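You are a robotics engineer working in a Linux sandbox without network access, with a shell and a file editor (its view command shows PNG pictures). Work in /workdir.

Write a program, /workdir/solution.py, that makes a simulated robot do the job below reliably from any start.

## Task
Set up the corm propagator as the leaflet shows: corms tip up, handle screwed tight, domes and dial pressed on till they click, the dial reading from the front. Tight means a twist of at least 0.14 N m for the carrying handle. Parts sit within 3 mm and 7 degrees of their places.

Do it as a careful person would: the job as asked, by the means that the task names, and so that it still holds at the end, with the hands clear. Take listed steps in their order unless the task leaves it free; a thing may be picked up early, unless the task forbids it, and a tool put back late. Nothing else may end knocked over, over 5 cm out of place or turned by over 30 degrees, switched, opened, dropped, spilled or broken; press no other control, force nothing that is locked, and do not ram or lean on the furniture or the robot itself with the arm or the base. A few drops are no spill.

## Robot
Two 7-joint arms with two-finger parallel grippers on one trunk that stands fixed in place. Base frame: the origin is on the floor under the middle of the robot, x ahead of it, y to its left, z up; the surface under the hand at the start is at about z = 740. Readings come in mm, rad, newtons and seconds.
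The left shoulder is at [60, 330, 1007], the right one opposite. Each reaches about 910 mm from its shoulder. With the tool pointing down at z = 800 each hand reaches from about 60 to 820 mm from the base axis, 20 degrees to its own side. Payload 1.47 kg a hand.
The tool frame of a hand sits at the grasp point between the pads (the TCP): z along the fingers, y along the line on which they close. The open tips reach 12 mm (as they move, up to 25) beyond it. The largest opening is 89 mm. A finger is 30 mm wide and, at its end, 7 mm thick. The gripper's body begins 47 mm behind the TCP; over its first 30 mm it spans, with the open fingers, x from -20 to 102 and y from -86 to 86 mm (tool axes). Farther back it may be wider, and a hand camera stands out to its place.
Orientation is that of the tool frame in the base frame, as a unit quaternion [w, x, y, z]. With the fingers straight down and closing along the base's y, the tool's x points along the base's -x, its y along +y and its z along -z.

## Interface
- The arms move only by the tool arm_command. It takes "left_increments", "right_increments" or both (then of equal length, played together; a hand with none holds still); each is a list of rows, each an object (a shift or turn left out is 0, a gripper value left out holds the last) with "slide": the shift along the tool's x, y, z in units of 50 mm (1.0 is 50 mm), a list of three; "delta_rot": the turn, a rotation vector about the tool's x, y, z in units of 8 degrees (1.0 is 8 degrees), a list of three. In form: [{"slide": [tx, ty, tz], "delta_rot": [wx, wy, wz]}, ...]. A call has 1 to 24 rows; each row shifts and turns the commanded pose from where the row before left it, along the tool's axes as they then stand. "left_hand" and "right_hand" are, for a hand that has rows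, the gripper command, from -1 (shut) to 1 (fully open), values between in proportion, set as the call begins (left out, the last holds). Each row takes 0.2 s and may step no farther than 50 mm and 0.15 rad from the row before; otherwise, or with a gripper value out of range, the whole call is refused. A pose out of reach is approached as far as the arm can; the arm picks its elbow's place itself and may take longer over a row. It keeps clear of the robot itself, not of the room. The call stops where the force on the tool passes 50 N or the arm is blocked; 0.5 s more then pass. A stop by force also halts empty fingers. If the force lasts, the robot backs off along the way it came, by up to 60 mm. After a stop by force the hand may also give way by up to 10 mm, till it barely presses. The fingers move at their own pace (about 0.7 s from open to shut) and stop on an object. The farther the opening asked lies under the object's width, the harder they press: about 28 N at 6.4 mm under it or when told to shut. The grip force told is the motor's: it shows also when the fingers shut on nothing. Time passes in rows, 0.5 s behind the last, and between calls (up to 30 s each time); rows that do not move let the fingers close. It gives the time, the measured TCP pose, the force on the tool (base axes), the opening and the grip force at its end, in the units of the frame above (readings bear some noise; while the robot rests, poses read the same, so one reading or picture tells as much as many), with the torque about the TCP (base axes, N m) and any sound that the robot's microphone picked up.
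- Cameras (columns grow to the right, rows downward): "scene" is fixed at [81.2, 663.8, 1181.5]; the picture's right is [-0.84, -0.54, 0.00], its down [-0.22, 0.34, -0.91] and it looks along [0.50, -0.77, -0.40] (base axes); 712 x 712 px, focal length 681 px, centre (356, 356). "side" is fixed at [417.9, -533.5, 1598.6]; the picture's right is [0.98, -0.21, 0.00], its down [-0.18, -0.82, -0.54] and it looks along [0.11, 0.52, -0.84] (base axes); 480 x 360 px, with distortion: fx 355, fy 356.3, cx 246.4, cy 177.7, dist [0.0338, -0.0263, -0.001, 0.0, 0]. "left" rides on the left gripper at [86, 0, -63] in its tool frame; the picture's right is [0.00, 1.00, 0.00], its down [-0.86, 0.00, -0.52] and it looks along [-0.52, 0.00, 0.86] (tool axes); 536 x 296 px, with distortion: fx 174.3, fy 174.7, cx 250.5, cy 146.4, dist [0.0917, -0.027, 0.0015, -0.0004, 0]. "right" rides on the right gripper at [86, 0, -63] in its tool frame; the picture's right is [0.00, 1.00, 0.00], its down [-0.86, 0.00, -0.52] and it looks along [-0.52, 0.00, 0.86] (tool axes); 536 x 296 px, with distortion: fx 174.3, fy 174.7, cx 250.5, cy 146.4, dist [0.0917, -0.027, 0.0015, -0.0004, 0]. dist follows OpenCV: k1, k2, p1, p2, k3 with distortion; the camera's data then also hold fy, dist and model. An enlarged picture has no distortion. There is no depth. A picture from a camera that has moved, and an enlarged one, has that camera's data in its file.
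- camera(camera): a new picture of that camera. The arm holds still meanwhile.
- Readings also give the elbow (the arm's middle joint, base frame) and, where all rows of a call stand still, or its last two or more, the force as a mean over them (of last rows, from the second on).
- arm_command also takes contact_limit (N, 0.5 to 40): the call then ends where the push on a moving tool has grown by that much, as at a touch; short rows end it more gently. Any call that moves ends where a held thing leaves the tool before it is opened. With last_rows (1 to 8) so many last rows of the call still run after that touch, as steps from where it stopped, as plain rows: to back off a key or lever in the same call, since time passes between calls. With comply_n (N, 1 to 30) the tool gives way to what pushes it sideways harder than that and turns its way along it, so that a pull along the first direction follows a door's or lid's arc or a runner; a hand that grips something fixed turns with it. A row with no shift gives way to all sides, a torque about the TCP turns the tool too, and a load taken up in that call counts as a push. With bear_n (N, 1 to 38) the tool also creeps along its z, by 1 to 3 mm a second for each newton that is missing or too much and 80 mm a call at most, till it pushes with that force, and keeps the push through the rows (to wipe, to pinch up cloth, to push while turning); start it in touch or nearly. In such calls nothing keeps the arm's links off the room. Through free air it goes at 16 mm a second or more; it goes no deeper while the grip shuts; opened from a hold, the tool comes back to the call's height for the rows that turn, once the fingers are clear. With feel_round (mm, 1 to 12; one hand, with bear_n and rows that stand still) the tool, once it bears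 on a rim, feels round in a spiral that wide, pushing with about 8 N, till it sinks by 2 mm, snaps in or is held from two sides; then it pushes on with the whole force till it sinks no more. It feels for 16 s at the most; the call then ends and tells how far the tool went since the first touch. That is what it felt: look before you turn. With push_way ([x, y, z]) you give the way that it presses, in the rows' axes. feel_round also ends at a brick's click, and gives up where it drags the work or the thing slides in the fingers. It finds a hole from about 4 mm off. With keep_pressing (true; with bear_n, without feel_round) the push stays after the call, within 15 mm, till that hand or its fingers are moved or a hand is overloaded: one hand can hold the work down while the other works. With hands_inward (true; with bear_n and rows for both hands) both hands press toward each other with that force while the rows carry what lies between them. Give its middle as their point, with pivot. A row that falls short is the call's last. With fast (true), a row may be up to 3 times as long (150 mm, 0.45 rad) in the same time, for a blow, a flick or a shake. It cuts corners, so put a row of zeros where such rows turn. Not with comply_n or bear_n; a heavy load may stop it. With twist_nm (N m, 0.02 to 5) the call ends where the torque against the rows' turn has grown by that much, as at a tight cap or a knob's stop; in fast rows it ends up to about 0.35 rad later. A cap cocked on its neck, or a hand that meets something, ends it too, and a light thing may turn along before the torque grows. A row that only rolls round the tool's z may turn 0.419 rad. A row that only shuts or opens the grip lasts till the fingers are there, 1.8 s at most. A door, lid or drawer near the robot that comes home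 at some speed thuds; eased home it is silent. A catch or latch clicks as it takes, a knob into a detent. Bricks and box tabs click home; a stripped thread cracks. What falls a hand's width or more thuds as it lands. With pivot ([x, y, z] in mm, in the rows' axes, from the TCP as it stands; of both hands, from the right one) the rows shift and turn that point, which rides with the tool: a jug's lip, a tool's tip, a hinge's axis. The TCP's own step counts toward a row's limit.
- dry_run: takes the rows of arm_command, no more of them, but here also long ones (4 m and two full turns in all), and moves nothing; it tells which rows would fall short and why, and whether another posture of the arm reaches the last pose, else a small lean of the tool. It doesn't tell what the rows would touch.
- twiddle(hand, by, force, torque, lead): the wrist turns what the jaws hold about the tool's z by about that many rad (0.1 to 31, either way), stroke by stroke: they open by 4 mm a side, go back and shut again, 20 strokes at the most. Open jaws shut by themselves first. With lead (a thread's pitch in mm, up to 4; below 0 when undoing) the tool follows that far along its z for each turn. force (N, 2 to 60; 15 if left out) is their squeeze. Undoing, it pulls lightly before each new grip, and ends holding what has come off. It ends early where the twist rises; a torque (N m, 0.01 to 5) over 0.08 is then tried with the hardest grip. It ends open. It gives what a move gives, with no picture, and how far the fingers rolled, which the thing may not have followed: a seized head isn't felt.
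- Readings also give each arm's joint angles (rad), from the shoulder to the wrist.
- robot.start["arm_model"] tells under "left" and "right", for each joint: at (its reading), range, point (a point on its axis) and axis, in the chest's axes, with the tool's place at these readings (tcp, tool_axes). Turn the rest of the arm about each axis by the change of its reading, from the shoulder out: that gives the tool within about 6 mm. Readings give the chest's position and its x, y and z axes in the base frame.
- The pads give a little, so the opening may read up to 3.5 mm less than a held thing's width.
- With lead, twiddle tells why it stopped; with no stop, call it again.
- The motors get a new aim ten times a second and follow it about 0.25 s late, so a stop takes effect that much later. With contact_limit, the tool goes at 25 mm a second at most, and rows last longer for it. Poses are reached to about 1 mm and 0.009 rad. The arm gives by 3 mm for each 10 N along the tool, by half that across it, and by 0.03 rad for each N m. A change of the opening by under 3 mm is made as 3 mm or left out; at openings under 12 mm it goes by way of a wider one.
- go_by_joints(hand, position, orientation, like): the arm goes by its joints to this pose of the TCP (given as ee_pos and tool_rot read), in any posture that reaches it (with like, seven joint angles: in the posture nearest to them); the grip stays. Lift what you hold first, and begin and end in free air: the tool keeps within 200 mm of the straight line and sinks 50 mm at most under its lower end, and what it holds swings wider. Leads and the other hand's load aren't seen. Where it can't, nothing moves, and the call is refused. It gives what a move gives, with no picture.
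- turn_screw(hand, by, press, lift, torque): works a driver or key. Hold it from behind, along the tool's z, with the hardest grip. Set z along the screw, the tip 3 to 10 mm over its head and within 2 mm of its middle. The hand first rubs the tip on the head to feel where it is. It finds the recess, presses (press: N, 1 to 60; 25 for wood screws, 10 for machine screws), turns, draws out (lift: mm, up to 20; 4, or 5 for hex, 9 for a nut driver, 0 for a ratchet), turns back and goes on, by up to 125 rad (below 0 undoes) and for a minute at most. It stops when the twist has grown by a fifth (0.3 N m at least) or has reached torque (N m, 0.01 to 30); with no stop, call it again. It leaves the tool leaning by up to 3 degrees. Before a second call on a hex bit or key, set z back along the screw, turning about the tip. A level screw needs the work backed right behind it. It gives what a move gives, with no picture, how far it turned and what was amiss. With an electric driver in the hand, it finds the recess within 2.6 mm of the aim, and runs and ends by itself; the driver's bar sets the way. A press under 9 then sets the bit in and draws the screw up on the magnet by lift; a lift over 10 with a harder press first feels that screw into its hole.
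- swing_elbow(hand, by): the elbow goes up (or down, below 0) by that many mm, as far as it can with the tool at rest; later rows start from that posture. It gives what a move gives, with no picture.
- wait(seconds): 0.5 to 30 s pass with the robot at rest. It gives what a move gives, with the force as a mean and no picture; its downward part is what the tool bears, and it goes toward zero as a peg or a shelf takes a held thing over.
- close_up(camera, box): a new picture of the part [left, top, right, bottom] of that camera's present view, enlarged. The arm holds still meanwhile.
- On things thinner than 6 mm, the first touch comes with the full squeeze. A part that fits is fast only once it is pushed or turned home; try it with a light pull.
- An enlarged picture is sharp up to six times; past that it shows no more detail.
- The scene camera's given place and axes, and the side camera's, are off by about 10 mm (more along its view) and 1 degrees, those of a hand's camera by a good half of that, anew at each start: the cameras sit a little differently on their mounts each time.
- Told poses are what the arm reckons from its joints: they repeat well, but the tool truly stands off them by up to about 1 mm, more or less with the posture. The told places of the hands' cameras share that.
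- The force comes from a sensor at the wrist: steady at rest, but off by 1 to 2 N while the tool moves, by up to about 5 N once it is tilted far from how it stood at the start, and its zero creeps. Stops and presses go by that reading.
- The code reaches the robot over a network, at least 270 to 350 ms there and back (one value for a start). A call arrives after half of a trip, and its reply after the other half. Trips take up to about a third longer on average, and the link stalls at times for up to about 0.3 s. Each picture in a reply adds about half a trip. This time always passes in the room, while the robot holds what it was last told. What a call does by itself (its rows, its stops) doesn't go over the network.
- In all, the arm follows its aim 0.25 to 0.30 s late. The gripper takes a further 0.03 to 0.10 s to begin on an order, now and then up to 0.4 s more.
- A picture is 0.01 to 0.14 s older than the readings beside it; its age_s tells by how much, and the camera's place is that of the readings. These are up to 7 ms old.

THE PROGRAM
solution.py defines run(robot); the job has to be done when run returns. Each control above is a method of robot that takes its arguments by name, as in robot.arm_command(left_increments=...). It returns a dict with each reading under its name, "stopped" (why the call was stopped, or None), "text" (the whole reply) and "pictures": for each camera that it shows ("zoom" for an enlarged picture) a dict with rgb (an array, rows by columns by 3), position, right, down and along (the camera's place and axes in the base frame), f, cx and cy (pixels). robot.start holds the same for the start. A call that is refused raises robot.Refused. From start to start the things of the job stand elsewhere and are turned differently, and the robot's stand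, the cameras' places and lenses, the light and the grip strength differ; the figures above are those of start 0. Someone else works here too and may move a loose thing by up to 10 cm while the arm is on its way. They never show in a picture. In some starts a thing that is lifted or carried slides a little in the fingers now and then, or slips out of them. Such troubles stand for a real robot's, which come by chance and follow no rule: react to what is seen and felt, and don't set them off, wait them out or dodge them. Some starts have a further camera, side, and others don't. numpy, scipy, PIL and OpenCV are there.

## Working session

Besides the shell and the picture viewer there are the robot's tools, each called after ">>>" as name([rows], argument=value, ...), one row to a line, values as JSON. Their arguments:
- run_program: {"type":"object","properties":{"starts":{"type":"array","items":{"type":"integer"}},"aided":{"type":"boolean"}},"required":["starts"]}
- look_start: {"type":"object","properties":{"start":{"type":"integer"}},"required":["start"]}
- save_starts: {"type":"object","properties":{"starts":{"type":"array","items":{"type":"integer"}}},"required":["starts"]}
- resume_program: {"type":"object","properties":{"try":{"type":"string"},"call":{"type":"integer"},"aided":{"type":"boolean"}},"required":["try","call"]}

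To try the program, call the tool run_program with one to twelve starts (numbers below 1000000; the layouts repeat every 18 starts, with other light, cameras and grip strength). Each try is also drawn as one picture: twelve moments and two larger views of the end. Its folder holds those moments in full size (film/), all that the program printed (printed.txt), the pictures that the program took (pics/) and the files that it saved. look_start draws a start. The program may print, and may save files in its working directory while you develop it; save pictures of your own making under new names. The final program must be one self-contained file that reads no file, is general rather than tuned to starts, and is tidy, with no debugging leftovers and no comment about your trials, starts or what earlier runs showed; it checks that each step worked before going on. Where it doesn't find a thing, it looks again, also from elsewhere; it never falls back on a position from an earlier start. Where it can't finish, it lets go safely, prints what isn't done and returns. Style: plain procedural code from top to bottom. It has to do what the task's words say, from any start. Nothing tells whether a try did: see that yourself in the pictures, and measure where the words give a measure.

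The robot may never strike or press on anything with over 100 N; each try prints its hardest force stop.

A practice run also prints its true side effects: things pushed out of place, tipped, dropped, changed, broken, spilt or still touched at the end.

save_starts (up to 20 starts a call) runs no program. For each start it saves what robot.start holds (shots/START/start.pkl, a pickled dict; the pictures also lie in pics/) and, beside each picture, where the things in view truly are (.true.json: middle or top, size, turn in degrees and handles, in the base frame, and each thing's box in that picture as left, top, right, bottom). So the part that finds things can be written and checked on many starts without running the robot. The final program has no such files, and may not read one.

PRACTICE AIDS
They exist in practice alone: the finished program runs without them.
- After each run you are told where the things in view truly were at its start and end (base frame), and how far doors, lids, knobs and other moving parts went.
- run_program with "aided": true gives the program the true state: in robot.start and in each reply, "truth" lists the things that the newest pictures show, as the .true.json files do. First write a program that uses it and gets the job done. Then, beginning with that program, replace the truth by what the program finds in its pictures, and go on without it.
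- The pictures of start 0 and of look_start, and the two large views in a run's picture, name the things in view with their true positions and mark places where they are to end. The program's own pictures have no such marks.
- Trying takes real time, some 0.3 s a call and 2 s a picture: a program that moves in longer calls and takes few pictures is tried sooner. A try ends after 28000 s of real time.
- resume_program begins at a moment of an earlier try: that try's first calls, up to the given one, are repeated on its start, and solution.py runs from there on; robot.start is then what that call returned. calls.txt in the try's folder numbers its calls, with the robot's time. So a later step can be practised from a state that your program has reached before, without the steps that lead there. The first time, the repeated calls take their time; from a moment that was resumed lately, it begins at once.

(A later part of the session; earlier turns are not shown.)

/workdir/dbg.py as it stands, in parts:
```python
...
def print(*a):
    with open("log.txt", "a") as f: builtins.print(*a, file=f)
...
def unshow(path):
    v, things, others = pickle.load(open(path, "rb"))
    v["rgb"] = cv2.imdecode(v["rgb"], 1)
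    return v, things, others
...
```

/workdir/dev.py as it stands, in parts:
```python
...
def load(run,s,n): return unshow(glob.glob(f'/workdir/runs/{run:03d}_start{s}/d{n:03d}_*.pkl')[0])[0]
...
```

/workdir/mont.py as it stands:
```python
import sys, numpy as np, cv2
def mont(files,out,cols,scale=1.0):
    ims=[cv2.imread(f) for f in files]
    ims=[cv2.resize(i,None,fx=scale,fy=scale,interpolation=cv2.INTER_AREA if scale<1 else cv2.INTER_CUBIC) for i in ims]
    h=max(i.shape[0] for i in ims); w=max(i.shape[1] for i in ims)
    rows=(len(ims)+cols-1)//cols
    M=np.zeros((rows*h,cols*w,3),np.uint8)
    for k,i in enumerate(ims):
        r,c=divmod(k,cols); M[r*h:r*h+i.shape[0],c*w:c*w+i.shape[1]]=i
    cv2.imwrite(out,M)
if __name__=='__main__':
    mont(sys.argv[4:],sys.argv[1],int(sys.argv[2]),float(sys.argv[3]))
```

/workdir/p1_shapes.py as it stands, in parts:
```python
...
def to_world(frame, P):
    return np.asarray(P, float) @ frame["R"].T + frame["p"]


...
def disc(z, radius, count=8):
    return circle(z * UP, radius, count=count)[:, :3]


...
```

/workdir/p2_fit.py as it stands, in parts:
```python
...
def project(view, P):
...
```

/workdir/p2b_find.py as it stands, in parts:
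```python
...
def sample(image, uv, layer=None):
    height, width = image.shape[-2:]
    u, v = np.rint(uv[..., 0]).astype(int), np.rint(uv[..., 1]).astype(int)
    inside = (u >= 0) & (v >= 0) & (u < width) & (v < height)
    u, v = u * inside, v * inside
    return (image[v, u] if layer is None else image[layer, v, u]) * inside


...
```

```bash
cd /workdir; cat p5_look.py p6_base.py
```

```text
# ---------------------------------------------------------------- looking round
KIT = {"brown tray": {"cup": 4, "dark corm": 2, "pale corm": 2},
       "purple tray": {"dial": 1, "handle": 1, "dome": 4, "white label": 2, "black label": 2}}
NEAR_HAND = {"brown tray": "left", "purple tray": "right"}
LEAST_SCORE = {"cup": 0.45, "dial": 0.55, "handle": 0.4, "dome": 0.48, "corm": 0.27, "label": 0.2}
# Swing of the hand, and how far it stands back and up, for a first look and for further ones.
VIEWPOINTS = [(20, 110, 255), (50, 110, 255), (25, 60, 215), (80, 100, 290)]


def look_from(hand, target, swing, back, height, tilt=12):
    yaw = heading(hand, target) + SIDE[hand] * swing
    p = within_reach(hand, target + turn(yaw) @ (-back, 0, height), orient(yaw, tilt), 625)
    if len(STATE["trays"]) == 2:
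        held = ARMS[hand].get("held")
        travel(hand, p, yaw, ARMS[hand]["tilt"] if held else tilt, None if held else OPEN)
    else:
        move(hand, p, wrist_yaw(hand, p, yaw), tilt, OPEN)


def match_fingers(hand, picture):
    """Shifts the camera's mount till the fingers are where the picture shows them; tells if they match."""
    arm, origin = ARMS[hand], dict(picture["hands"][0], p=np.zeros(3), R=np.eye(3))
    view, E = dict(picture, **arm["mount"]), outline(origin, None)[::2]
    shifts = 2.0 * (np.indices((17, 17, 33)).reshape(3, -1).T - (8, 8, 16)) @ view["R"].T
    score = edge_score(view, evidence(view, view["f"] / 100)[0], shifts[:, None] + E[:, :3], E[:, 3:6])
    fingers = max((fit(dict(origin, p=shift), [view], (8, 8, 8, 0, 0, 0.7), (4, 2.5, 1.5, 0.8))
                   for shift in shifts[np.argsort(-score)[:10]]), key=lambda f: f["match"])
    if fingers["match"] > 0.8:
        arm["mount"] = {"p": to_local(fingers, view["p"]), "R": fingers["R"].T @ view["R"]}
    show("fingers", dict(picture, **arm["mount"]), [dict(origin, match=fingers["match"])]); print(hand, "mount", arm["mount"]["p"].round(2), "%.2f" % fingers["match"])  #dbg
    return fingers["match"] > 0.8


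def fit_base(base, view, spread, reaches):
    """Fits the base together with the parts that sit on it."""
    held = [carried(hand) for hand in ARMS if ARMS[hand].get("held")]
    base = fit(dict(base, parts=STATE["seated"]), [view], spread, reaches, held)
    return dict(base, R=turn(yaw_of(base["R"])))


def spot_base(view, middle, half):
    """The base, if the picture shows it within 'half' of 'middle'."""
    found = search(view, "base", np.r_[middle[:2], TABLE], (half, half), 6, [turn(a) for a in range(0, 360, 5)], 3)
    fits = [fit_base(base, view, (10, 10, 3, 0, 0, 5), (7, 4, 2.5, 1.5)) for base in found]
    base = max(fits, key=lambda b: b["match"] * b["score"])
    show("spot", view, [base]); print("spot", [(round(float(b["score"]), 2), round(b["match"], 2)) for b in fits], fmt(base))  #dbg
    return base if base["match"] > 0.55 and base["score"] > 0.25 else None


def calibrate(hand):
    """Finds out how the hand's camera sits: its place from the fingers, its lean from the level base."""
    arm, middle = ARMS[hand], np.array([640, 30, TABLE])
    for swing, _, _ in VIEWPOINTS:
        pictures = []
        for back, height in ((260, 300), (150, 290)):
            look_from(hand, middle, swing, back, height, 0)
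            pictures.append(look(hand, to_world(arm, ball(0, 105))))
        fingers = dict(pictures[0], rgb=np.max([view["rgb"] for view in pictures], 0))
        if not match_fingers(hand, fingers):
            continue
        base = spot_base(look(hand, ball(middle, 500)), middle, 220)
        if not base:
            continue
        look_from(hand, base["p"], swing, 50, 190, 5)
        view = look(hand, to_world(base, rectangle((0, -15, 25), 115, 90)[:, :3]))
        for reaches in ((7, 4, 2.5, 1.5, 1), (3, 1.5, 1), (1.5, 1)):
            base = fit(base, [view], (10, 10, 10, 1, 1, 3), reaches)
            level = Rot.align_vectors([UP], [base["R"][:, 2]])[0].as_matrix()
            arm["mount"]["R"] = arm["R"].T @ level @ view["R"]
            match_fingers(hand, fingers)
            before, view = view, hand_view(hand, view)
            base = dict(base, p=to_world(view, to_local(before, base["p"])), R=view["R"] @ before["R"].T @ base["R"])
        show("cal", view, [base]); print("cal", fmt(base))  #dbg
        if base["match"] > 0.7:
            uv = project(view, to_world(base, disc(PLATE, 78, 60)))
            white = np.median([sample(view["rgb"][..., k], uv[in_picture(view, uv)]) for k in range(3)], 1)
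            arm["white"] = white / white.mean()
            STATE["base"] = dict(base, R=turn(yaw_of(base["R"])))
            return
    raise RuntimeError("the base wasn't found, or the %s camera couldn't be set by it" % hand)


def find_tray(name):
    hand = NEAR_HAND[name]
    middle = np.array([STATE["base"]["p"][0] - 30, STATE["base"]["p"][1] + 290 * SIDE[hand], TABLE])
    for swing, _, _ in VIEWPOINTS:
        look_from(hand, middle, swing, 130, 310, 0)
        view = look(hand, ball(middle, 600))
        tray = search(view, name, middle, (160, 140), 6, [turn(a) for a in range(-24, 25, 4)], 1)[0]
        tray = fit(tray, [view], (10, 10, 0, 0, 0, 5), (8, 5, 3, 2))
        show("tray", view, [tray]); print(name, fmt(tray), tray["score"], table_edge(view, tray))  #dbg
        if tray["score"] > 0.5 and tray["match"] > 0.6:
            STATE["trays"][name] = dict(tray, edge=table_edge(view, tray))
            return
    raise RuntimeError("the %s wasn't found" % name)


def survey(tray_name, viewpoint):
    """Looks over a tray and notes the loose parts that stand there."""
    hand, tray = NEAR_HAND[tray_name], STATE["trays"][tray_name]
    use(hand)
    look_from(hand, tray["p"], *viewpoint)
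    half = np.add(TRAY, -10 if viewpoint == VIEWPOINTS[0] else 60)
    view = look(hand, to_world(tray, [(i * half[0], j * half[1], z) for i, j in CORNERS for z in (0, 50)]))
    found = []
    for name, count in KIT[tray_name].items():
        count -= sum(part["name"] == name for part in STATE["seated"])
        turns = [turn(90 + a) for a in ((-20, 0, 20) if "label" in name else (0,))]
        for part in search(view, name, tray["p"] + 4 * UP, half + 5, 3, turns, count + 3) if count else []:
            sight = part["p"] + 15 * UP + np.arange(-150, 150, 4)[:, None] * unit(part["p"] + 15 * UP - view["p"])
            taken = any(distance(other, sight).min() < 1 for other in found + seated())
            part = fit(part, [view], (4, 4, 0, 0, 0, 10 * ("label" in name)), (3, 2, 1.5))
            print("   ", name, part["p"].round(), "%.2f %.2f" % (part["score"], part["match"]), taken, count) if part["score"] > 0.7 * LEAST_SCORE[part["kind"]] and count and not taken and (part["score"] < 1.3 * LEAST_SCORE[part["kind"]]) else 0  #dbg
            if count and not taken and part["score"] > LEAST_SCORE[part["kind"]] and part["match"] > 0.4:
                found.append(dict(part, R=turn(needle_yaw(view, part)[0])) if name == "dial" else part)
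                count -= 1
        print("    missing", name, count) if count else 0  #dbg
    show("survey", view, found)  #dbg
    STATE["loose"][tray_name] = found


def find_base(hand):
    """Looks for the base again, round where it was last seen."""
    for swing, _, _ in VIEWPOINTS:
        look_from(hand, STATE["base"]["p"], swing, 60, 260, 5)
        view = look(hand, ball(STATE["base"]["p"], 380))
        base = fit_base(STATE["base"], view, (10, 10, 0.5, 0, 0, 5), (7, 4, 2.5, 1.5))
        show("refind", view, [base]); print("refind", fmt(base))  #dbg
        base = base if base["match"] > 0.75 else spot_base(view, STATE["base"]["p"], 130)
        if base:
            STATE["base"] = base
            return
    raise RuntimeError("the base wasn't found again")


# ---------------------------------------------------------------- setting the base straight
def base_at(middle, yaw):
    """The base with the middle of its plate at that spot."""
    return {"kind": "base", "p": np.r_[middle[:2], TABLE] + turn(yaw) @ (0, 15, 0), "R": turn(yaw)}


def way_home():
    """Poses that lead the base, between the trays, to the table's edge with its front toward the robot."""
    base, trays = STATE["base"], STATE["trays"].values()
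    edge = max(STATE["trays"]["purple tray"]["edge"], 350)
    ys = np.arange(*sorted(tray["p"][1] for tray in trays), 2)

    def room(P):
        return min(distance(tray, P).min() for tray in trays)

    plate = rectangle((0, -15, 8), 120, 97.5, step=15)[:, :3]
    x = max(edge + 106, min(to_world(base, (0, -15, 0))[0], 500))
    spare = np.array([room(to_world(base_at((x, y), -90), plate)) for y in ys])
    home = (x, min(ys[spare >= min(spare.max(), 14)], key=abs), -90)
    yaw = -90 + wrap(yaw_of(base["R"]) + 90)
    stops = [np.r_[to_world(base, (0, -15, 0))[:2], yaw], home]
    if abs(yaw + 90) > 12:
        spot = max(((x, y) for x in edge + np.arange(130, 200, 10) for y in ys), key=lambda q: room(np.r_[q, TABLE + 8]))
        stops[1:1] = [spot + (yaw,), spot + (-90,)]
        print("turning room", room(np.r_[spot, TABLE + 8]) - 153)  #dbg
    way = [stops[0]]
    for a, b in zip(np.array(stops), np.array(stops[1:])):
        way += list(np.linspace(a, b, int(np.linalg.norm((b - a) * (1, 1, 2)) / 12) + 2)[1:])
    return np.array(way)


def slot_grip(pose, slot, flip, tilt):
    """TCP and yaw for holding the base by a label slot; pose is the plate's middle and its yaw."""
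    yaw = pose[2] + flip
    return grip_point({"kind": "slot", "p": to_world(base_at(pose, pose[2]), slot)}, yaw, tilt), yaw


def drag_base():
    """Slides the base home, as far as one grip on a label slot will do. Tells whether it was home already."""
    way = way_home()
    print("base from", way[0].round(1), "to", way[-1].round(1), len(way))  #dbg
    if way[0, 0] < way[-1, 0] + 8 and way[0, 0] > way[-1, 0] - 12 and abs(way[0, 1] - way[-1, 1]) < 10 and abs(way[0, 2] + 90) < 5:
        return True
    options, points = [], hand_points(GRIPS["slot"][2])
    for hand in ARMS:
        for slot in SLOTS:
            for flip, tilt in [(f, t) for f in (0, 180) for t in (0, 15, -15)]:
                grips = [slot_grip(pose, slot, flip, tilt) for pose in way]
                whole = wrist_yaw(hand, *grips[0]) - grips[0][1]
                spans = [stretch(hand, p + 40 * UP, orient(yaw, tilt)) for p, yaw in grips]
                rolls = [abs(yaw + whole - heading(hand, p) - 180 * SIDE[hand]) for p, yaw in grips]
                count = int(np.argmax(np.r_[(np.array(spans) > 635) | (np.array(rolls) > 162), True]))
                things = columns(to_world(STATE["base"], slot))
                if count > 1 and clearance(points, grips[0][0], orient(grips[0][1], tilt), things) > 4:
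                    options.append((count - max(spans[:count]) / 1000 - abs(tilt) / 20, count, hand, slot, flip, tilt))
    if not options:
        raise RuntimeError("the base is out of reach")
    _, count, hand, slot, flip, tilt = max(options, key=lambda option: option[0])
    print("drag", count, hand, slot, flip, tilt)  #dbg
    arm = ARMS[hand]
    use(hand)
    p, yaw = slot_grip(way[0], slot, flip, tilt)
    travel(hand, p + 45 * UP, yaw, tilt, GRIPS["slot"][2])
    if see_base(hand, to_world(STATE["base"], slot)):
        start = np.r_[to_world(STATE["base"], (0, -15, 0))[:2], way[0, 2] + wrap(yaw_of(STATE["base"]["R"]) - way[0, 2])]
        p, yaw = slot_grip(start, slot, flip, tilt)
        whole = wrist_yaw(hand, p, yaw) - yaw
        move(hand, p + 25 * UP, yaw + whole)
        if not move(hand, p, step=4, contact_limit=6)["stopped"]:
            move(hand, gap=0)
            st(hand, "slot shut")  #dbg
            if abs(arm["gap"] - GRIPS["slot"][1]) < 2.5:
                grips = [slot_grip(pose, slot, flip, tilt) for pose in way[1:count]]
                leads = np.clip(np.diff(way[:count, 2]), -5, 5)  # the slot twists a little in the fingers
                follow(hand, [(p, yaw + whole + lead, tilt) for (p, yaw), lead in zip(grips, leads)])
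                st(hand, "dragged")  #dbg
                STATE["base"] = base_at(way[count - 1], way[count - 1, 2])
        move(hand, gap=GRIPS["slot"][2])
        rise(hand, 40)
    find_base(hand)
    return False


def see_base(hand, spot):
    """Takes a close look at the base round a spot, and tells whether it is about where it was."""
    view = look(hand, ball(spot, 160))
    base = fit_base(STATE["base"], view, (4, 4, 0.7, 0, 0, 1.5), (5, 3, 2, 1.2, 0.8))
    show("base", view, [base], [carried(hand)] if ARMS[hand].get("held") else []); print("see", fmt(base), "moved", (base["p"] - STATE["base"]["p"]).round(1))  #dbg
    if base["match"] > 0.65:
        STATE["base"] = base
    return base["match"] > 0.65
```

```bash
cd /workdir; cat p7_parts.py p8_run.py; cat dev.py ed.py cp.py pr.sh
```

```text
# ---------------------------------------------------------------- taking and fitting a part
# How high over its seat a part's foot meets the mouth of the seat.
MOUTHS = {"handle": 12, "dial": 6, "cup": 11, "corm": 8, "dome": 6, "label": 16}


def extent(part, margin):
    """Points round a part, to aim a picture by."""
    top = max(column[2] for column in COLUMNS[part["kind"]])
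    return ball(to_world(part, top / 2 * UP), max(top, 45) + margin)


def holding(hand):
    arm = ARMS[hand]
    return bool(arm.get("held")) and abs(arm["gap"] - GRIPS[arm["held"]["kind"]][1]) < 2.5


def turn_between(part, goal):
    """The turn that a keyed part needs to stand like the goal."""
    angle = yaw_of(goal["R"]) - yaw_of(part["R"])
    return {"dial": wrap(angle), "label": wrap(2 * angle) / 2}.get(part["kind"], 0)


def see_part(hand, part, others):
    """A loose part as a close look shows it, or None if it isn't there."""
    view, spread = look(hand, extent(part, 35)), (3, 3, 0.1, 0, 0, 8 * (part["kind"] == "label"))
    for stand in (STANDS.get(part["kind"], []), []):
        fits = [fit(dict(part, p=p, parts=stand), [view], spread, (4, 2.5, 1.5, 0.8), others)
                for p in part["p"] + np.r_[disc(0, 4, 4), [(0, 0, 0)]]]
        seen = dict(max(fits, key=lambda one: one["match"]), parts=[])
        score = search(view, part["name"], seen["p"], (0, 0), 2, [seen["R"]], 1)[0]["score"]
        show("hover", view, [dict(seen, parts=stand)], others); print("hover", part["name"], "%.2f" % score, fmt(seen), "moved", (seen["p"] - part["p"]).round(1), true(seen))  #dbg
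        if seen["match"] > 0.62 and score > 0.6 * LEAST_SCORE[part["kind"]]:
            return dict(seen, R=turn(needle_yaw(view, seen)[0])) if part["kind"] == "dial" else seen
    return None


def pick(hand, part, yaw, tilt):
    """Takes up a loose part, if a close look finds it where it was seen."""
    arm, kind = ARMS[hand], part["kind"]
    others = [other for other in loose() + seated() if other is not part]
    use(hand)
    if not travel(hand, grip_point(part, yaw, tilt) + 40 * UP, yaw, tilt, GRIPS[kind][2]):
        return False
    seen = see_part(hand, part, others)
    if not seen:
        return False
    yaw = arm["yaw"] + turn_between(part, seen)
    p = grip_point(seen, yaw, tilt)
    move(hand, p + 32 * UP, yaw)
    settle(hand, p + 32 * UP)
    if move(hand, p, step=4, contact_limit=4)["stopped"]:
        st(hand, "bumped")  #dbg
        rise(hand, 40)
        return False
    move(hand, gap=0)
    st(hand, "shut")  #dbg
    arm["held"] = dict(relative(arm, seen), origin=seen)
    arm["held"]["p"][1] = 0
    if kind == "label":
        arm["held"]["R"] = arm["R"].T @ turn(np.degrees(np.arctan2(-arm["R"][0, 1], arm["R"][1, 1])))
    if not holding(hand):
        let_go(hand)
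        return False
    STATE["loose"] = {tray: [other for other in parts if other is not part] for tray, parts in STATE["loose"].items()}
    rise(hand, 30, step=8)
    return True


def let_go(hand):
    kind = ARMS[hand].pop("held")["kind"]
    move(hand, gap=GRIPS[kind][2])
    rise(hand, 40, step=10)


def lower(hand, goal, height, limit):
    """Lowers the held part to that height over the goal, or till it meets something. Tells its height then."""
    arm = ARMS[hand]
    move(hand, arm["aim"] + (goal["p"][2] + height - carried(hand)["p"][2]) * UP, step=1.3, contact_limit=limit)
    st(hand, "lower %s" % (carried(hand)["p"] - goal["p"]).round(1))  #dbg
    return carried(hand)["p"][2] - goal["p"][2]


def see_seat(hand, seat):
    """Where the seat is now, by a close look from over it; None if the base isn't where it was."""
    spot = to_world(STATE["base"], seat["p"])
    if not see_base(hand, spot):
        return None
    goal = placed(STATE["base"], seat)
    view = look(hand, np.r_[extent(carried(hand), 5), ball(goal["p"], 55)])
    part = fit(carried(hand), [view], (2, 2, 0.1, 0, 0, 3 * (seat["kind"] == "label")), (3, 2, 1.2, 0.8), seated())
    shown = [part]  #dbg
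    print("carried", fmt(part), "slid", (relative(ARMS[hand], part)["p"] - ARMS[hand]["held"]["p"]).round(1), true(carried(hand)))  #dbg
    cups = [cup for cup in seated() if cup["kind"] == "cup" and np.linalg.norm((cup["p"] - goal["p"])[:2]) < 10]
    holder = cups[0] if cups else dict(STATE["base"], parts=[])
    others = [other for other in seated() if not cups or np.linalg.norm((other["p"] - holder["p"])) > 1]
    near = fit(holder, [view], (1, 1, 0.2, 0, 0, 0), (2, 1.2, 0.8), others + [part] + [STATE["base"]] * len(cups))
    shown += [near]; print("near", fmt(near), "off", (near["p"] - holder["p"]).round(1), true(near))  #dbg
    goal["p"] += (near["p"] - holder["p"]) * (near["match"] > 0.5)
    show("seat", view, shown)  #dbg
    goal["p"][2] = TABLE + seat["p"][2]
    return goal


def screw_in(hand, goal):
    """Starts the handle on its thread, and tells whether a light pull finds it caught."""
    arm = ARMS[hand]
    move(hand, yaw=arm["yaw"] - 300, bear_n=4, twist_nm=0.1)
    st(hand, "rolled %s" % (carried(hand)["p"] - goal["p"]).round(1))  #dbg
    caught = move(hand, arm["aim"] + 5 * UP, step=1, contact_limit=3)["stopped"]
    st(hand, "pulled")  #dbg
    return bool(caught) and holding(hand)


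def tighten(hand):
    for _ in range(4):
        reply = note(STATE["robot"].twiddle(hand=hand, by=12, force=15, torque=0.22, lead=1.5))
        take_aim_from_reading(hand)
        st(hand, "twiddle")  #dbg
        if reply["stopped"]:
            return "rose to the torque" in reply["stopped"]
    return False


def push_home(hand, goal):
    """Lowers the held part into its seat and tells whether it went home."""
    arm, kind = ARMS[hand], goal["kind"]
    inside = MOUTHS[kind] - (2 if kind in ("dial", "dome") else 3)
    settle(hand, arm["p"] + goal["p"] + (MOUTHS[kind] + 4) * UP - carried(hand)["p"])
    height = lower(hand, goal, -3, 3)
    if height > inside:
        move(hand, bear_n=9, feel_round=4)
        height = carried(hand)["p"][2] - goal["p"][2]
        st(hand, "felt %.1f" % height)  #dbg
        if "snap" in STATE["reply"]["text"]:
            return True
    if height > inside + 1 or not holding(hand):
        return False
    if kind == "handle":
        return screw_in(hand, goal)
    if kind in ("dial", "dome"):
        lower(hand, goal, -14, 26)
        return "snap" in STATE["reply"]["text"]
    return height < 1.5 or lower(hand, goal, -4, 9) < 3


def insert(hand, seat, yaw):
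    """Carries the held part to its seat and fits it there."""
    arm, kind = ARMS[hand], seat["kind"]
    hover = (45 if kind == "dome" else MOUTHS[kind] + 15) * UP
    for _ in range(4):
        goal = placed(STATE["base"], seat)
        travel(hand, goal["p"] + hover - orient(yaw, arm["tilt"]) @ arm["held"]["p"], yaw, arm["tilt"])
        if not holding(hand):
            return False
        goal = see_seat(hand, seat)
        if not goal:
            find_base(hand)
            continue
        move(hand, yaw=arm["yaw"] + turn_between(carried(hand), goal))
        move(hand, arm["aim"] + goal["p"] + hover - carried(hand)["p"])
        home = push_home(hand, goal)
        move(hand, arm["p"])
        if home:
            return True
        rise(hand, 20, step=5)
    return False


def in_seat(hand, seat):
    """Looks whether a part sits as it should."""
    goal = placed(STATE["base"], seat)
    view = look(hand, extent(goal, 25))
    others = seated() + [STATE["base"]]
    part = fit(goal, [view], (2, 2, 1, 2, 2, 2 * (seat["kind"] == "label")), (3, 2, 1.2, 0.8), others)
    twist = wrap(needle_yaw(view, part)[0] - yaw_of(goal["R"])) if seat["kind"] == "dial" else 0
    show("done", view, [part], others); print("DONE", seat["name"], fmt(part), "off", (part["p"] - goal["p"]).round(1), "twist %.1f" % twist, true(part))  #dbg
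    return part["match"] > 0.5 and np.linalg.norm(part["p"] - goal["p"]) < 3 and abs(twist) < 5


def fit_part(name, spot):
    seat = {"name": name, "kind": name.split()[-1], "p": np.array(spot, float), "R": np.eye(3)}
    tray = next(tray for tray in KIT if name in KIT[tray])
    print("=====", name, spot, STATE["reply"]["time_s"])  #dbg
    for viewpoint in VIEWPOINTS[:1] + VIEWPOINTS * 2:
        survey(tray, viewpoint)
        choice = plan([part for part in loose() if part["name"] == name], placed(STATE["base"], seat))
        if not choice:
            continue
        part, hand, tilt, yaw, goal_yaw = choice
        if not pick(hand, part, yaw, tilt):
            continue
        if not insert(hand, seat, goal_yaw):
            if not holding(hand):
                print("LOST", name, ARMS[hand]["p"], STATE["reply"]["text"][-300:])
                ARMS[hand].pop("held")
                show("lost", look(hand, ball(np.r_[ARMS[hand]["p"][:2], 760], 300)), [])
                print([t for t in (DBG["truth"]["things"] if isinstance(DBG["truth"], dict) else DBG["truth"] or []) if t.get("tilt", 0) > 3])
                continue
            raise RuntimeError("the %s didn't go in" % name)
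        if name == "handle" and not tighten(hand):
            raise RuntimeError("the handle isn't tight")
        let_go(hand)
        if name == "handle":
            STATE["seated"].append(seat)
            return find_base(hand)
        ok = in_seat(hand, seat)
        STATE["seated"].append(seat)
        return
    print("SKIPPED", name)


# ---------------------------------------------------------------- the job
def set_base():
    for _ in range(6):
        if drag_base():
            return
    raise RuntimeError("the base couldn't be set straight")


def steps():
    """The leaflet's parts and their seats in order, back row first."""
    rings, slots = RINGS[::-1], SLOTS[::-1]
    return ([("handle", PLATE * UP), ("dial", DIAL_RING)] + [("cup", ring) for ring in rings]
            + [("dark corm" if ring[0] < 0 else "pale corm", ring + 25 * UP) for ring in rings]
            + [("dome", ring + 30 * UP) for ring in rings]
            + [("black label" if slot[0] < 0 else "white label", slot) for slot in slots])


def run(robot):
    if RESUME:  #dbg
        restore(robot, RESUME)  #dbg
    else:  #dbg
        begin(robot)
        for hand in ARMS:
            park(hand)
        for name, hand in NEAR_HAND.items():
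            use(hand)
            calibrate(hand)
            find_tray(name)
        for name in ("purple tray", "brown tray"):
            survey(name, VIEWPOINTS[0])
        set_base()
    for name, spot in steps()[len(STATE["seated"]):]:
        checkpoint(str(len(STATE["seated"])))  #dbg
        fit_part(name, spot)
        if name == "handle":
            set_base()
    for hand in ARMS:
        park(hand)
import sys; sys.path.insert(0,"/workdir")
import glob,sys,pickle
exec(open('/workdir/p1_shapes.py').read()+open('/workdir/p2_fit.py').read()+open('/workdir/p2b_find.py').read()+open('/workdir/dbg.py').read())
from mont import mont
def views(run,tag): return [unshow(f)[0] for f in sorted(glob.glob(f'/workdir/runs/{run:03d}_*/d*_{tag}.pkl'))]
def T(kind,x,y,z=744,yaw=0): return {"kind":kind,"p":np.array([x,y,z],float),"R":turn(yaw)}
def tile(ims,cols,out='/workdir/v/s.png',scale=None):
    h,w=ims[0].shape[:2]; scale=scale or min(1,1600/cols/w)
    ims=[cv2.resize(i,(int(w*scale),int(h*scale)),interpolation=cv2.INTER_AREA) for i in ims]
    while len(ims)%cols: ims.append(ims[0]*0)
    cv2.imwrite(out,np.vstack([np.hstack(ims[i:i+cols]) for i in range(0,len(ims),cols)]))
def rims(t,vs,circles,reach=1.0,others=(),self_hide=True):
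    """fit (z,r) of circles + xy + per-view shift"""
    from scipy.optimize import least_squares
    C=np.array([c[:2] for c in circles],float); xy=t["p"][:2].copy(); sh=np.zeros((len(vs),3))
    for rch in (reach,reach,0.7,0.5):
        obs=[]
        for vi,v in enumerate(vs):
            for ci,c in enumerate(circles):
                o=np.r_[xy,t["p"][2]]+sh[vi]
                E=circle(o+C[ci,0]*UP,C[ci,1],c[2],90)
                a=np.arange(90)*2*np.pi/90
                toward=unit((v["p"]-o)[:2])@np.array([np.cos(a),np.sin(a)])
                k=in_picture(v,project(v,E[:,:3]))&~hidden(v,E[:,:3],v["hands"]+list(others),0.5)
                if c[3]=='near': k&=toward>0.15
                if c[3]=='far': k&=toward<-0.15
                if not k.any(): continue
                f,n,w,s=find_edges(v,E[k],rch); obs.append((vi,ci,a[k],f,n,w,s))
        def res(x):
            c=x[:C.size].reshape(-1,2); q=x[C.size:C.size+2]; s3=x[C.size+2:].reshape(-1,3); out=[s3.ravel()/0.3*0.6]
            for vi,ci,a,f,n,w,s in obs:
                P=np.r_[q,t["p"][2]]+s3[vi]+np.c_[c[ci,1]*np.cos(a),c[ci,1]*np.sin(a),c[ci,0]+0*a]
                out.append(((project(vs[vi],P)-f)*n).sum(1)/s*np.sqrt(w))
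            return np.concatenate(out)
        r=least_squares(res,np.r_[C.ravel(),xy,sh.ravel()],loss='cauchy',f_scale=0.15); x=r.x
        C=x[:C.size].reshape(-1,2); xy=x[C.size:C.size+2]; sh=x[C.size+2:].reshape(-1,3)
    print(t["kind"],xy.round(2),'shifts',sh.round(2).tolist())
    for ci,c in enumerate(circles): print('   ',c,'->',C[ci].round(2),'w %.2f'%np.mean(np.concatenate([o[5] for o in obs if o[1]==ci])))
    ims=[]
    for vi,v in enumerate(vs):
        k=2;im=cv2.resize(np.ascontiguousarray(v["rgb"][...,::-1]),None,fx=k,fy=k,interpolation=cv2.INTER_CUBIC)
        for o in obs:
            if o[0]!=vi: continue
            a=o[2][::2];c=C[o[1]]
            for u in project(v,np.r_[xy,t["p"][2]]+sh[vi]+np.c_[c[1]*np.cos(a),c[1]*np.sin(a),c[0]+0*a]):
                cv2.circle(im,(int(((u[0]+.5)*k-.5)*16),int(((u[1]+.5)*k-.5)*16)),14,(0,0,255),-1,cv2.LINE_AA,4)
        ims.append(im[::-1,::-1][:,240:-240])
    return ims
def plan(view,z,x0,x1,y0,y1,k=1.0):
    xs=np.arange(x1,x0,-1/k); ys=np.arange(y1,y0,-1/k)
    P=np.stack(np.broadcast_arrays(xs[:,None],ys[None],z),-1)
    uv=project(view,P).astype(np.float32)
    im=cv2.remap(np.ascontiguousarray(view['rgb'][...,::-1]),uv[...,0],uv[...,1],cv2.INTER_CUBIC)
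    for x in range(int(np.ceil(x0/50)*50),int(x1),50):
        r=int(round((x1-x)*k)); cv2.line(im,(0,r),(8,r),(0,255,255)); cv2.putText(im,str(x),(8,r+4),0,.35,(0,255,255))
    for y in range(int(np.ceil(y0/50)*50),int(y1),50):
        c=int(round((y1-y)*k)); cv2.line(im,(c,0),(c,8),(0,255,255)); cv2.putText(im,str(y),(c-12,18),0,.35,(0,255,255))
    return im
def load(run,s,n): return unshow(glob.glob(f'/workdir/runs/{run:03d}_start{s}/d{n:03d}_*.pkl')[0])[0]
def goodbad(view, t, others, k=2, reach=0.8):
    im = cv2.resize(np.ascontiguousarray(view["rgb"][..., ::-1]), None, fx=k, fy=k, interpolation=cv2.INTER_CUBIC)
    E = visible_edges(view, t, others or [])
    f,n,w,s = find_edges(view,E,reach); uv=project(view,E[:,:3])
    g = w*(np.abs(((uv-f)*n).sum(1)/s) < np.maximum(.5,.8/s))
    for u,x in zip(uv,g):
        cv2.circle(im, (int(((u[0] + .5) * k - .5) * 16), int(((u[1] + .5) * k - .5) * 16)), 22, (255*x, 0, 255*(1-x)), -1, cv2.LINE_AA, 4)
    return np.ascontiguousarray(im[::-1, ::-1])
def shot(run,s,n): return unshow(glob.glob(f'/workdir/runs/{run:03d}_start{s}/d{n:03d}_*.pkl')[0])
from builtins import print
def sub(f,a,b):
    s=open(f).read(); assert s.count(a)==1,(f,a,s.count(a)); open(f,'w').write(s.replace(a,b))
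def cut(f,a,b,new):
    s=open(f).read(); i=s.index(a); j=s.index(b,i) if b else len(s); open(f,'w').write(s[:i]+new+s[j:])
import sys,re
run,tag=sys.argv[1:3]
t=[float(l.split()[-1]) for l in open(f'runs/{run}/log.txt') if l.startswith(f'CHECKPOINT {tag} ')][0]
print([l.split()[0] for l in open(f'runs/{run}/calls.txt') if l[0].isdigit() and float(l.split()[1])<=t+0.05][-1])
grep -v -E "   travel|CHECKPOINT" runs/$1/log.txt | sed -e 's/j3,7.*stopped in row \([0-9]*\) ([a-z]* hand): \(.\{20\}\)[^[]*/ STOP\1 \2 /' -e 's/ T \[[^]]*\]//' -e 's/j3,7 [-0-9.]* [-0-9.]*//' -e 's/e \[0.0, 0.0, 0.0\]//' -e 's/np.float64//g' | cut -c1-180
```

```bash
cd /workdir; ls runs | tail -15; ls runs/025_start31 | head -30; nproc; free -g; cat runs/025_start31/calls.txt | head -20
```

```text
021_start17
021_start22
021_start23
021_start9
022_start10
022_start22
023_start10
024_start10
025_start18
025_start19
025_start20
025_start22
025_start23
025_start31
026_start23
calls.txt
cp_0.pkl
cp_1.pkl
cp_10.pkl
cp_11.pkl
cp_12.pkl
cp_13.pkl
cp_14.pkl
cp_15.pkl
cp_16.pkl
cp_17.pkl
cp_2.pkl
cp_3.pkl
cp_4.pkl
cp_5.pkl
cp_6.pkl
cp_7.pkl
cp_8.pkl
cp_9.pkl
d001_fingers.jpg
d001_fingers.pkl
d002_spot.jpg
d002_spot.pkl
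d003_fingers.jpg
d003_fingers.pkl
d004_fingers.jpg
d004_fingers.pkl
d005_fingers.jpg
d005_fingers.pkl
d006_cal.jpg
2
               total        used        free      shared  buff/cache   available
Mem:               3           0           3           0           0           3
Swap:              0           0           0
1 2.5 s arm_command
2 5.2 s arm_command
3 8.3 s arm_command
4 8.7 s close_up
5 10.7 s arm_command
6 11.0 s close_up
7 11.7 s close_up
8 16.9 s arm_command
9 17.3 s close_up
10 21.1 s arm_command
11 21.4 s close_up
12 24.3 s arm_command
13 27.6 s arm_command
14 27.9 s close_up
15 29.9 s arm_command
16 30.2 s close_up
17 30.9 s close_up
18 36.0 s arm_command
19 36.4 s close_up
20 40.1 s arm_command
```

View /workdir/start0/pics/000_scene.png

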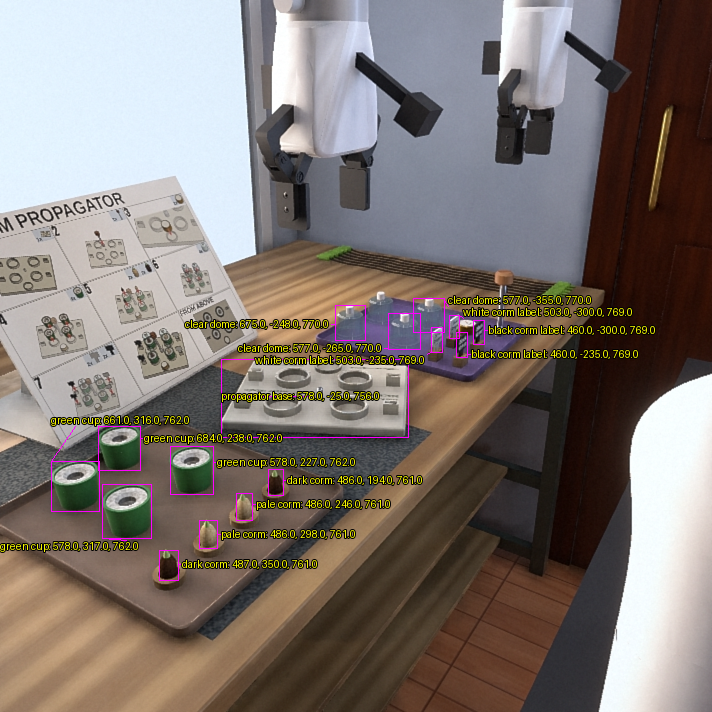

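```bash
cd /workdir; head -12 runs/026_start23/trace.txt | cut -c1-420; ls runs/026_start23 | head -5; python3 - <<'E'
import pickle,glob,numpy as np
for s in range(18):
    d=pickle.load(open(f'shots/{s}/start.pkl','rb'))
    print(s,[(np.round(d[h+'_ee_pos']).tolist(),np.round(d[h+'_joint angles'],2).tolist(),np.round(d[h+'_elbow']).tolist()) for h in ('left','right')])
print(d['arm_model'])
E
```

```text
0.0 ('left', [408.5, 217.9, 1080.0], [9.9, 371.1, 1298.1], [0.538, -0.389, -0.182, 2.094, -0.068, 1.429, -2.763]) ('right', [303.8, -493.9, 1076.7], [-36.0, -242.3, 1274.1], [-0.709, -0.632, 0.082, 2.283, 0.049, 1.491, 2.494]) []
2.5 ('left', [340.2, 430.1, 1010.0], [-82.0, 370.6, 1266.1], [0.147, -0.681, -0.379, 2.463, -0.243, 1.333, -2.368]) ('right', [303.9, -493.9, 1076.7], [-36.0, -242.3, 1274.1], [-0.709, -0.632, 0.082, 2.283, 0.049, 1.491, 2.494]) []
8.1 ('left', [340.3, 429.9, 1010.0], [-82.0, 370.6, 1266.1], [0.147, -0.679, -0.379, 2.463, -0.243, 1.333, -2.368]) ('right', [324.4, -458.0, 1038.6], [-90.0, -363.2, 1261.9], [0.086, -0.705, -0.387, 2.389, -0.253, 1.426, -0.131]) []
13.5 ('left', [340.3, 429.9, 1010.1], [-82.0, 370.6, 1266.1], [0.147, -0.679, -0.379, 2.463, -0.243, 1.333, -2.368]) ('right', [338.6, -431.4, 1011.0], [-84.0, -478.0, 1222.0], [0.635, -0.895, -0.691, 2.44, -0.539, 1.482, -1.988]) ['hardest press of base, trunk or arm so far: 53 N']
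16.6 ('left', [381.1, 62.4, 1039.7], [53.9, 335.0, 1304.9], [0.691, -0.204, 0.002, 2.049, 0.003, 1.3, -2.585]) ('right', [338.5, -431.3, 1011.1], [-84.0, -478.0, 1222.0], [0.635, -0.895, -0.693, 2.44, -0.539, 1.482, -1.986]) ['hardest press of base, trunk or arm so far: 53 N']
18.8 ('left', [490.2, 49.2, 1029.2], [133.1, 280.9, 1290.9], [0.627, 0.122, -0.052, 1.714, 0.009, 1.307, -2.704]) ('right', [338.5, -431.3, 1011.0], [-84.0, -478.0, 1222.0], [0.635, -0.895, -0.693, 2.44, -0.539, 1.482, -1.986]) ['hardest press of base, trunk or arm so far: 53 N']
24.7 ('left', [641.6, 137.6, 932.9], [221.1, 262.1, 1247.9], [0.438, 0.452, -0.136, 1.559, 0.035, 1.056, -2.78]) ('right', [338.5, -431.3, 1011.0], [-84.0, -478.0, 1222.0], [0.635, -0.895, -0.691, 2.44, -0.539, 1.482, -1.986]) ['hardest press of base, trunk or arm so far: 53 N']
28.4 ('left', [549.1, 363.2, 1049.0], [123.1, 331.0, 1298.0], [0.225, 0.038, -0.298, 1.763, 0.01, 1.344, -2.717]) ('right', [338.6, -431.1, 1011.0], [-84.0, -478.0, 1222.0], [0.635, -0.895, -0.691, 2.44, -0.538, 1.482, -1.986]) ['hardest press of base, trunk or arm so far: 53 N']
31.4 ('left', [340.4, 429.2, 1009.8], [-80.0, 362.0, 1268.1], [0.101, -0.668, -0.346, 2.463, -0.215, 1.326, -2.393]) ('right', [338.5, -431.2, 1011.0], [-84.0, -478.0, 1222.0], [0.635, -0.895, -0.691, 2.44, -0.538, 1.482, -1.986]) ['hardest press of base, trunk or arm so far: 53 N']
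34.7 ('left', [340.6, 429.4, 1009.9], [-80.0, 362.0, 1268.1], [0.101, -0.667, -0.346, 2.463, -0.215, 1.326, -2.395]) ('right', [385.0, -22.9, 1040.2], [88.9, -328.8, 1302.9], [1.349, -0.126, -0.559, 1.946, -0.066, 1.306, -2.532]) ['hardest press of base, trunk or arm so far: 53 N']
36.9 ('left', [340.6, 429.5, 1009.9], [-80.0, 362.0, 1268.1], [0.101, -0.667, -0.347, 2.463, -0.215, 1.326, -2.395]) ('right', [493.1, -0.3, 1029.5], [132.1, -226.9, 1276.9], [1.229, 0.284, -0.681, 1.571, 0.183, 1.354, -2.819]) ['hardest press of base, trunk or arm so far: 53 N']
42.8 ('left', [340.5, 429.6, 1009.9], [-80.0, 362.0, 1268.1], [0.101, -0.667, -0.347, 2.463, -0.215, 1.326, -2.395]) ('right', [609.8, 93.9, 929.3], [230.8, -142.9, 1162.9], [0.932, 0.86, -0.513, 0.984, 0.368, 1.297, -2.922]) ['hardest press of base, trunk or arm so far: 53 N']
calls.txt
d001_fingers.jpg
d001_fingers.pkl
d002_spot.jpg
d002_spot.pkl
0 [([434.0, 162.0, 1065.0], [0.7, -0.24, -0.24, 2.01, -0.06, 1.37, -2.67], [51.0, 353.0, 1304.0]), ([361.0, -151.0, 1088.0], [1.02, -0.48, -0.37, 2.11, -0.17, 1.48, -2.44], [29.0, -417.0, 1290.0])]
1 [([528.0, 230.0, 1002.0], [0.1, 0.01, 0.11, 1.93, -0.0, 1.2, -2.93], [114.0, 319.0, 1300.0]), ([384.0, -76.0, 1064.0], [0.76, -0.23, -0.09, 2.0, -0.02, 1.36, -2.46], [52.0, -344.0, 1304.0])]
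2 [([459.0, 194.0, 991.0], [1.42, -0.34, -0.98, 2.15, -0.3, 1.2, -2.56], [92.0, 405.0, 1293.0]), ([424.0, -184.0, 1019.0], [1.42, -0.48, -0.87, 2.17, -0.38, 1.32, -2.43], [84.0, -441.0, 1282.0])]
3 [([373.0, 121.0, 1079.0], [1.06, -0.38, -0.38, 2.06, -0.14, 1.44, -2.42], [46.0, 394.0, 1297.0]), ([305.0, -647.0, 1057.0], [-0.47, -0.29, -0.39, 2.06, -0.11, 1.36, 2.33], [18.0, -331.0, 1302.0])]
4 [([434.0, 160.0, 1070.0], [0.7, -0.24, -0.23, 1.99, -0.06, 1.39, -2.66], [52.0, 352.0, 1304.0]), ([464.0, -261.0, 999.0], [1.68, -0.83, -1.14, 2.12, -0.74, 1.48, -2.35], [130.0, -525.0, 1221.0])]
5 [([462.0, 268.0, 1024.0], [1.59, -0.73, -1.09, 2.08, -0.63, 1.47, -2.44], [110.0, 506.0, 1242.0]), ([442.0, -136.0, 986.0], [0.93, -0.16, -0.43, 2.14, -0.08, 1.15, -2.61], [77.0, -344.0, 1304.0])]
6 [([427.0, 180.0, 1018.0], [0.68, -0.28, -0.26, 2.17, -0.08, 1.24, -2.69], [43.0, 361.0, 1303.0]), ([485.0, -305.0, 1031.0], [1.21, -0.37, -0.99, 2.04, -0.32, 1.32, -2.82], [73.0, -419.0, 1291.0])]
7 [([449.0, 225.0, 1024.0], [1.3, -0.43, -0.88, 2.13, -0.34, 1.31, -2.58], [75.0, 429.0, 1287.0]), ([478.0, -128.0, 997.0], [0.36, -0.04, 0.09, 2.0, 0.0, 1.18, -2.7], [97.0, -311.0, 1302.0])]
8 [([486.0, 223.0, 1005.0], [1.65, -0.45, -1.21, 2.05, -0.44, 1.29, -2.54], [117.0, 437.0, 1279.0]), ([442.0, -137.0, 1026.0], [0.95, -0.19, -0.44, 2.05, -0.08, 1.26, -2.6], [74.0, -349.0, 1304.0])]
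9 [([420.0, 195.0, 1020.0], [0.67, -0.33, -0.27, 2.21, -0.09, 1.25, -2.7], [32.0, 370.0, 1301.0]), ([434.0, -161.0, 1014.0], [1.45, -0.38, -0.89, 2.13, -0.3, 1.27, -2.45], [91.0, -413.0, 1291.0])]
10 [([461.0, 198.0, 1081.0], [1.12, -0.26, -0.69, 1.92, -0.17, 1.43, -2.68], [74.0, 377.0, 1301.0]), ([440.0, -142.0, 1037.0], [1.46, -0.3, -0.87, 2.03, -0.24, 1.32, -2.48], [94.0, -390.0, 1297.0])]
11 [([437.0, 152.0, 1006.0], [0.69, -0.2, -0.23, 2.14, -0.05, 1.2, -2.66], [61.0, 345.0, 1304.0]), ([416.0, -204.0, 1015.0], [1.39, -0.56, -0.85, 2.22, -0.43, 1.34, -2.42], [76.0, -462.0, 1273.0])]
12 [([463.0, 242.0, 1027.0], [1.3, -0.41, -0.93, 2.09, -0.34, 1.32, -2.64], [77.0, 425.0, 1288.0]), ([374.0, -578.0, 1082.0], [0.19, -0.37, -0.71, 1.98, -0.24, 1.45, 2.69], [0.0, -377.0, 1295.0])]
13 [([488.0, 251.0, 999.0], [1.39, -0.32, -1.08, 2.09, -0.3, 1.22, -2.71], [93.0, 406.0, 1293.0]), ([290.0, -512.0, 988.0], [-0.77, -0.64, 0.08, 2.54, 0.05, 1.24, 2.42], [-31.0, -235.0, 1274.0])]
14 [([478.0, 127.0, 1053.0], [0.44, -0.05, 0.02, 1.85, 0.0, 1.34, -2.69], [94.0, 313.0, 1302.0]), ([461.0, -231.0, 1002.0], [1.59, -0.6, -1.11, 2.13, -0.54, 1.34, -2.44], [110.0, -474.0, 1263.0])]
15 [([466.0, 199.0, 991.0], [0.64, -0.17, -0.31, 2.14, -0.05, 1.16, -2.78], [70.0, 342.0, 1304.0]), ([422.0, -190.0, 1061.0], [1.43, -0.52, -0.83, 2.07, -0.38, 1.44, -2.43], [83.0, -448.0, 1279.0])]
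16 [([378.0, 101.0, 1073.0], [0.76, -0.3, -0.12, 2.04, -0.04, 1.4, -2.48], [38.0, 359.0, 1302.0]), ([418.0, -198.0, 1050.0], [1.41, -0.55, -0.83, 2.12, -0.4, 1.43, -2.42], [79.0, -457.0, 1276.0])]
17 [([428.0, 176.0, 1063.0], [0.68, -0.28, -0.25, 2.05, -0.07, 1.37, -2.68], [42.0, 361.0, 1303.0]), ([474.0, -129.0, 1021.0], [0.38, -0.06, 0.07, 1.95, 0.0, 1.25, -2.69], [91.0, -314.0, 1303.0])]
{'left': {'at': [0.68452, -0.28344, -0.24888, 2.04832, -0.07016, 1.36886, -2.681], 'range': [[-3.05433, 3.05433], [-2.02458, 2.05949], [-3.05433, 3.05433], [-0.05236, 3.15905], [-3.05433, 3.05433], [-1.65806, 3.10669], [-3.05433, 3.05433]], 'point': [[60.0, 330.0, 0.0], [60.0, 330.0, 0.0], [-3.5, 381.8, 281.3], [42.5, 360.9, 295.5], [359.6, 210.2, 302.6], [359.6, 210.2, 302.6], [427.7, 176.5, 205.6]], 'axis': [[0.0, 0.0, -1.0], [0.6323, 0.7747, 0.0], [0.2167, -0.1769, -0.9601], [0.4296, 0.9004, -0.0689], [-0.8781, 0.4343, 0.2006], [0.4433, 0.8964, -0.0003], [0.0002, 0.0002, 1.0]], 'slides': [False, False, False, False, False, False, False], 'tcp': [427.7, 176.5, 55.8], 'tool_axes': [[-1.0, -0.0013, 0.0002], [-0.0013, 1.0, -0.0002], [-0.0002, -0.0002, -1.0]]}, 'right': {'at': [0.38101, -0.05969, 0.06877, 1.95267, 0.00436, 1.24843, -2.69374], 'range': [[-3.05433, 3.05433], [-2.02458, 2.05949], [-3.05433, 3.05433], [-0.05236, 3.15905], [-3.05433, 3.05433], [-1.65806, 3.10669], [-3.05433, 3.05433]], 'point': [[60.0, -330.0, 0.0], [60.0, -330.0, 0.0], [43.8, -336.5, 292.5], [91.0, -313.7, 295.6], [405.7, -162.0, 260.6], [405.7, -162.0, 260.6], [474.2, -129.1, 163.6]], 'axis': [[0.0, 0.0, 1.0], [-0.3718, 0.9283, 0.0], [-0.0553, -0.0222, 0.9982], [-0.4346, 0.9006, -0.0041], [0.8548, 0.411, -0.3169], [-0.4334, 0.9012, 0.0], [0.0, -0.0001, -1.0]], 'slides': [False, False, False, False, False,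 False, False], 'tcp': [474.2, -129.1, 13.8], 'tool_axes': [[-1.0, -0.0004, 0.0], [-0.0004, 1.0, -0.0001], [0.0, -0.0001, -1.0]]}}
```

```bash
cd /workdir; cp -r p*.py /tmp/ 2>/dev/null; mkdir -p bak1; cp p[1-8]*.py dbg.py bak1/; ls runs/02[1-6]*/d*_survey.pkl | cut -d/ -f2 | uniq -c; grep -h "missing" runs/02[1-6]*/{log,printed}.txt 2>/dev/null | sort | uniq -c; du -sh runs; df -h /workdir | tail -1
```

```text
      2 021_start10
      2 021_start11
      2 021_start12
      2 021_start13
      2 021_start14
      2 021_start17
      2 021_start22
      2 021_start23
      2 021_start9
      2 022_start10
      7 023_start10
     12 024_start10
      2 025_start18
      2 025_start19
     36 025_start20
     19 025_start22
      6 025_start23
     20 025_start31
      2 026_start23
      2     missing pale corm 1
     25     missing pale corm 2
828M	runs
/dev/vda        252G  2.4G   79G   3% /
```

```bash
cd /workdir; cat > t1.py <<'E'
from dev import *
import re
def tints(view,P):
    rgb = cv2.GaussianBlur(view["rgb"].astype(np.float32), (0, 0), 0.8)
    c=(rgb+1)/view["white"]; light=c.max(2); light/=np.median(light)
    uv=project(view,P); s=np.array([sample(c[...,k],uv) for k in range(3)])
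    return np.log(s[0]/s[1]).round(2),np.log(s[1]/s[2]).round(2),sample(light,uv).round(1)
for run in sorted(glob.glob('runs/02[0-6]*')):
    fs=sorted(glob.glob(run+'/d*_survey.pkl'))
    for f in fs[:3]:
        v,things,_=unshow(f)
        ps=[t for t in things if t["name"]=="pale corm"]
        if not any(t["kind"] in("cup","corm") for t in things): continue
        for t in ps:
            a,b,l=tints(v,to_world(t,disc(16,4.5)))
            print(f[5:22],"%.2f"%t["score"],"rg",a.min(),np.median(a).round(2),a.max(),"gb",b.min(),np.median(b).round(2),b.max(),"l",l.min(),l.max())
        break
E
python3 t1.py
```

```text
022_start10/d016_ 0.55 rg -0.08 0.11 0.13 gb 0.2 0.24 0.41 l 0.9 1.4
022_start10/d016_ 0.53 rg -0.01 0.11 0.13 gb 0.18 0.22 0.34 l 1.1 1.4
023_start10/d013_ 0.52 rg -0.13 0.11 0.12 gb 0.2 0.22 0.43 l 1.1 1.5
023_start10/d013_ 0.50 rg -0.08 0.11 0.13 gb 0.2 0.22 0.45 l 1.1 1.5
024_start10/d001_ 0.47 rg -0.09 0.11 0.13 gb 0.2 0.23 0.42 l 1.1 1.3
024_start10/d001_ 0.47 rg -0.06 0.11 0.12 gb 0.21 0.23 0.39 l 1.1 1.4
025_start18/d016_ 0.35 rg -0.1 0.09 0.12 gb 0.13 0.2 0.4 l 1.1 1.5
025_start18/d016_ 0.35 rg -0.14 0.08 0.14 gb 0.16 0.21 0.42 l 1.1 1.4
025_start19/d016_ 0.37 rg -0.12 0.11 0.13 gb 0.17 0.2 0.39 l 1.1 1.4
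025_start19/d016_ 0.36 rg -0.11 0.12 0.13 gb 0.18 0.2 0.41 l 1.1 1.4
025_start22/d016_ 0.41 rg -0.14 0.11 0.14 gb 0.18 0.22 0.42 l 1.1 1.3
025_start22/d016_ 0.38 rg -0.1 0.11 0.12 gb 0.15 0.2 0.4 l 1.0 1.4
025_start23/d016_ 0.31 rg -0.2 0.08 0.11 gb 0.15 0.2 0.39 l 1.1 1.3
025_start31/d016_ 0.35 rg 0.06 0.12 0.12 gb 0.16 0.18 0.2 l 1.0 1.3
025_start31/d016_ 0.30 rg -0.13 0.08 0.13 gb 0.16 0.18 0.41 l 1.1 1.3
026_start23/d016_ 0.29 rg -0.18 0.08 0.1 gb 0.15 0.2 0.38 l 1.1 1.3
```

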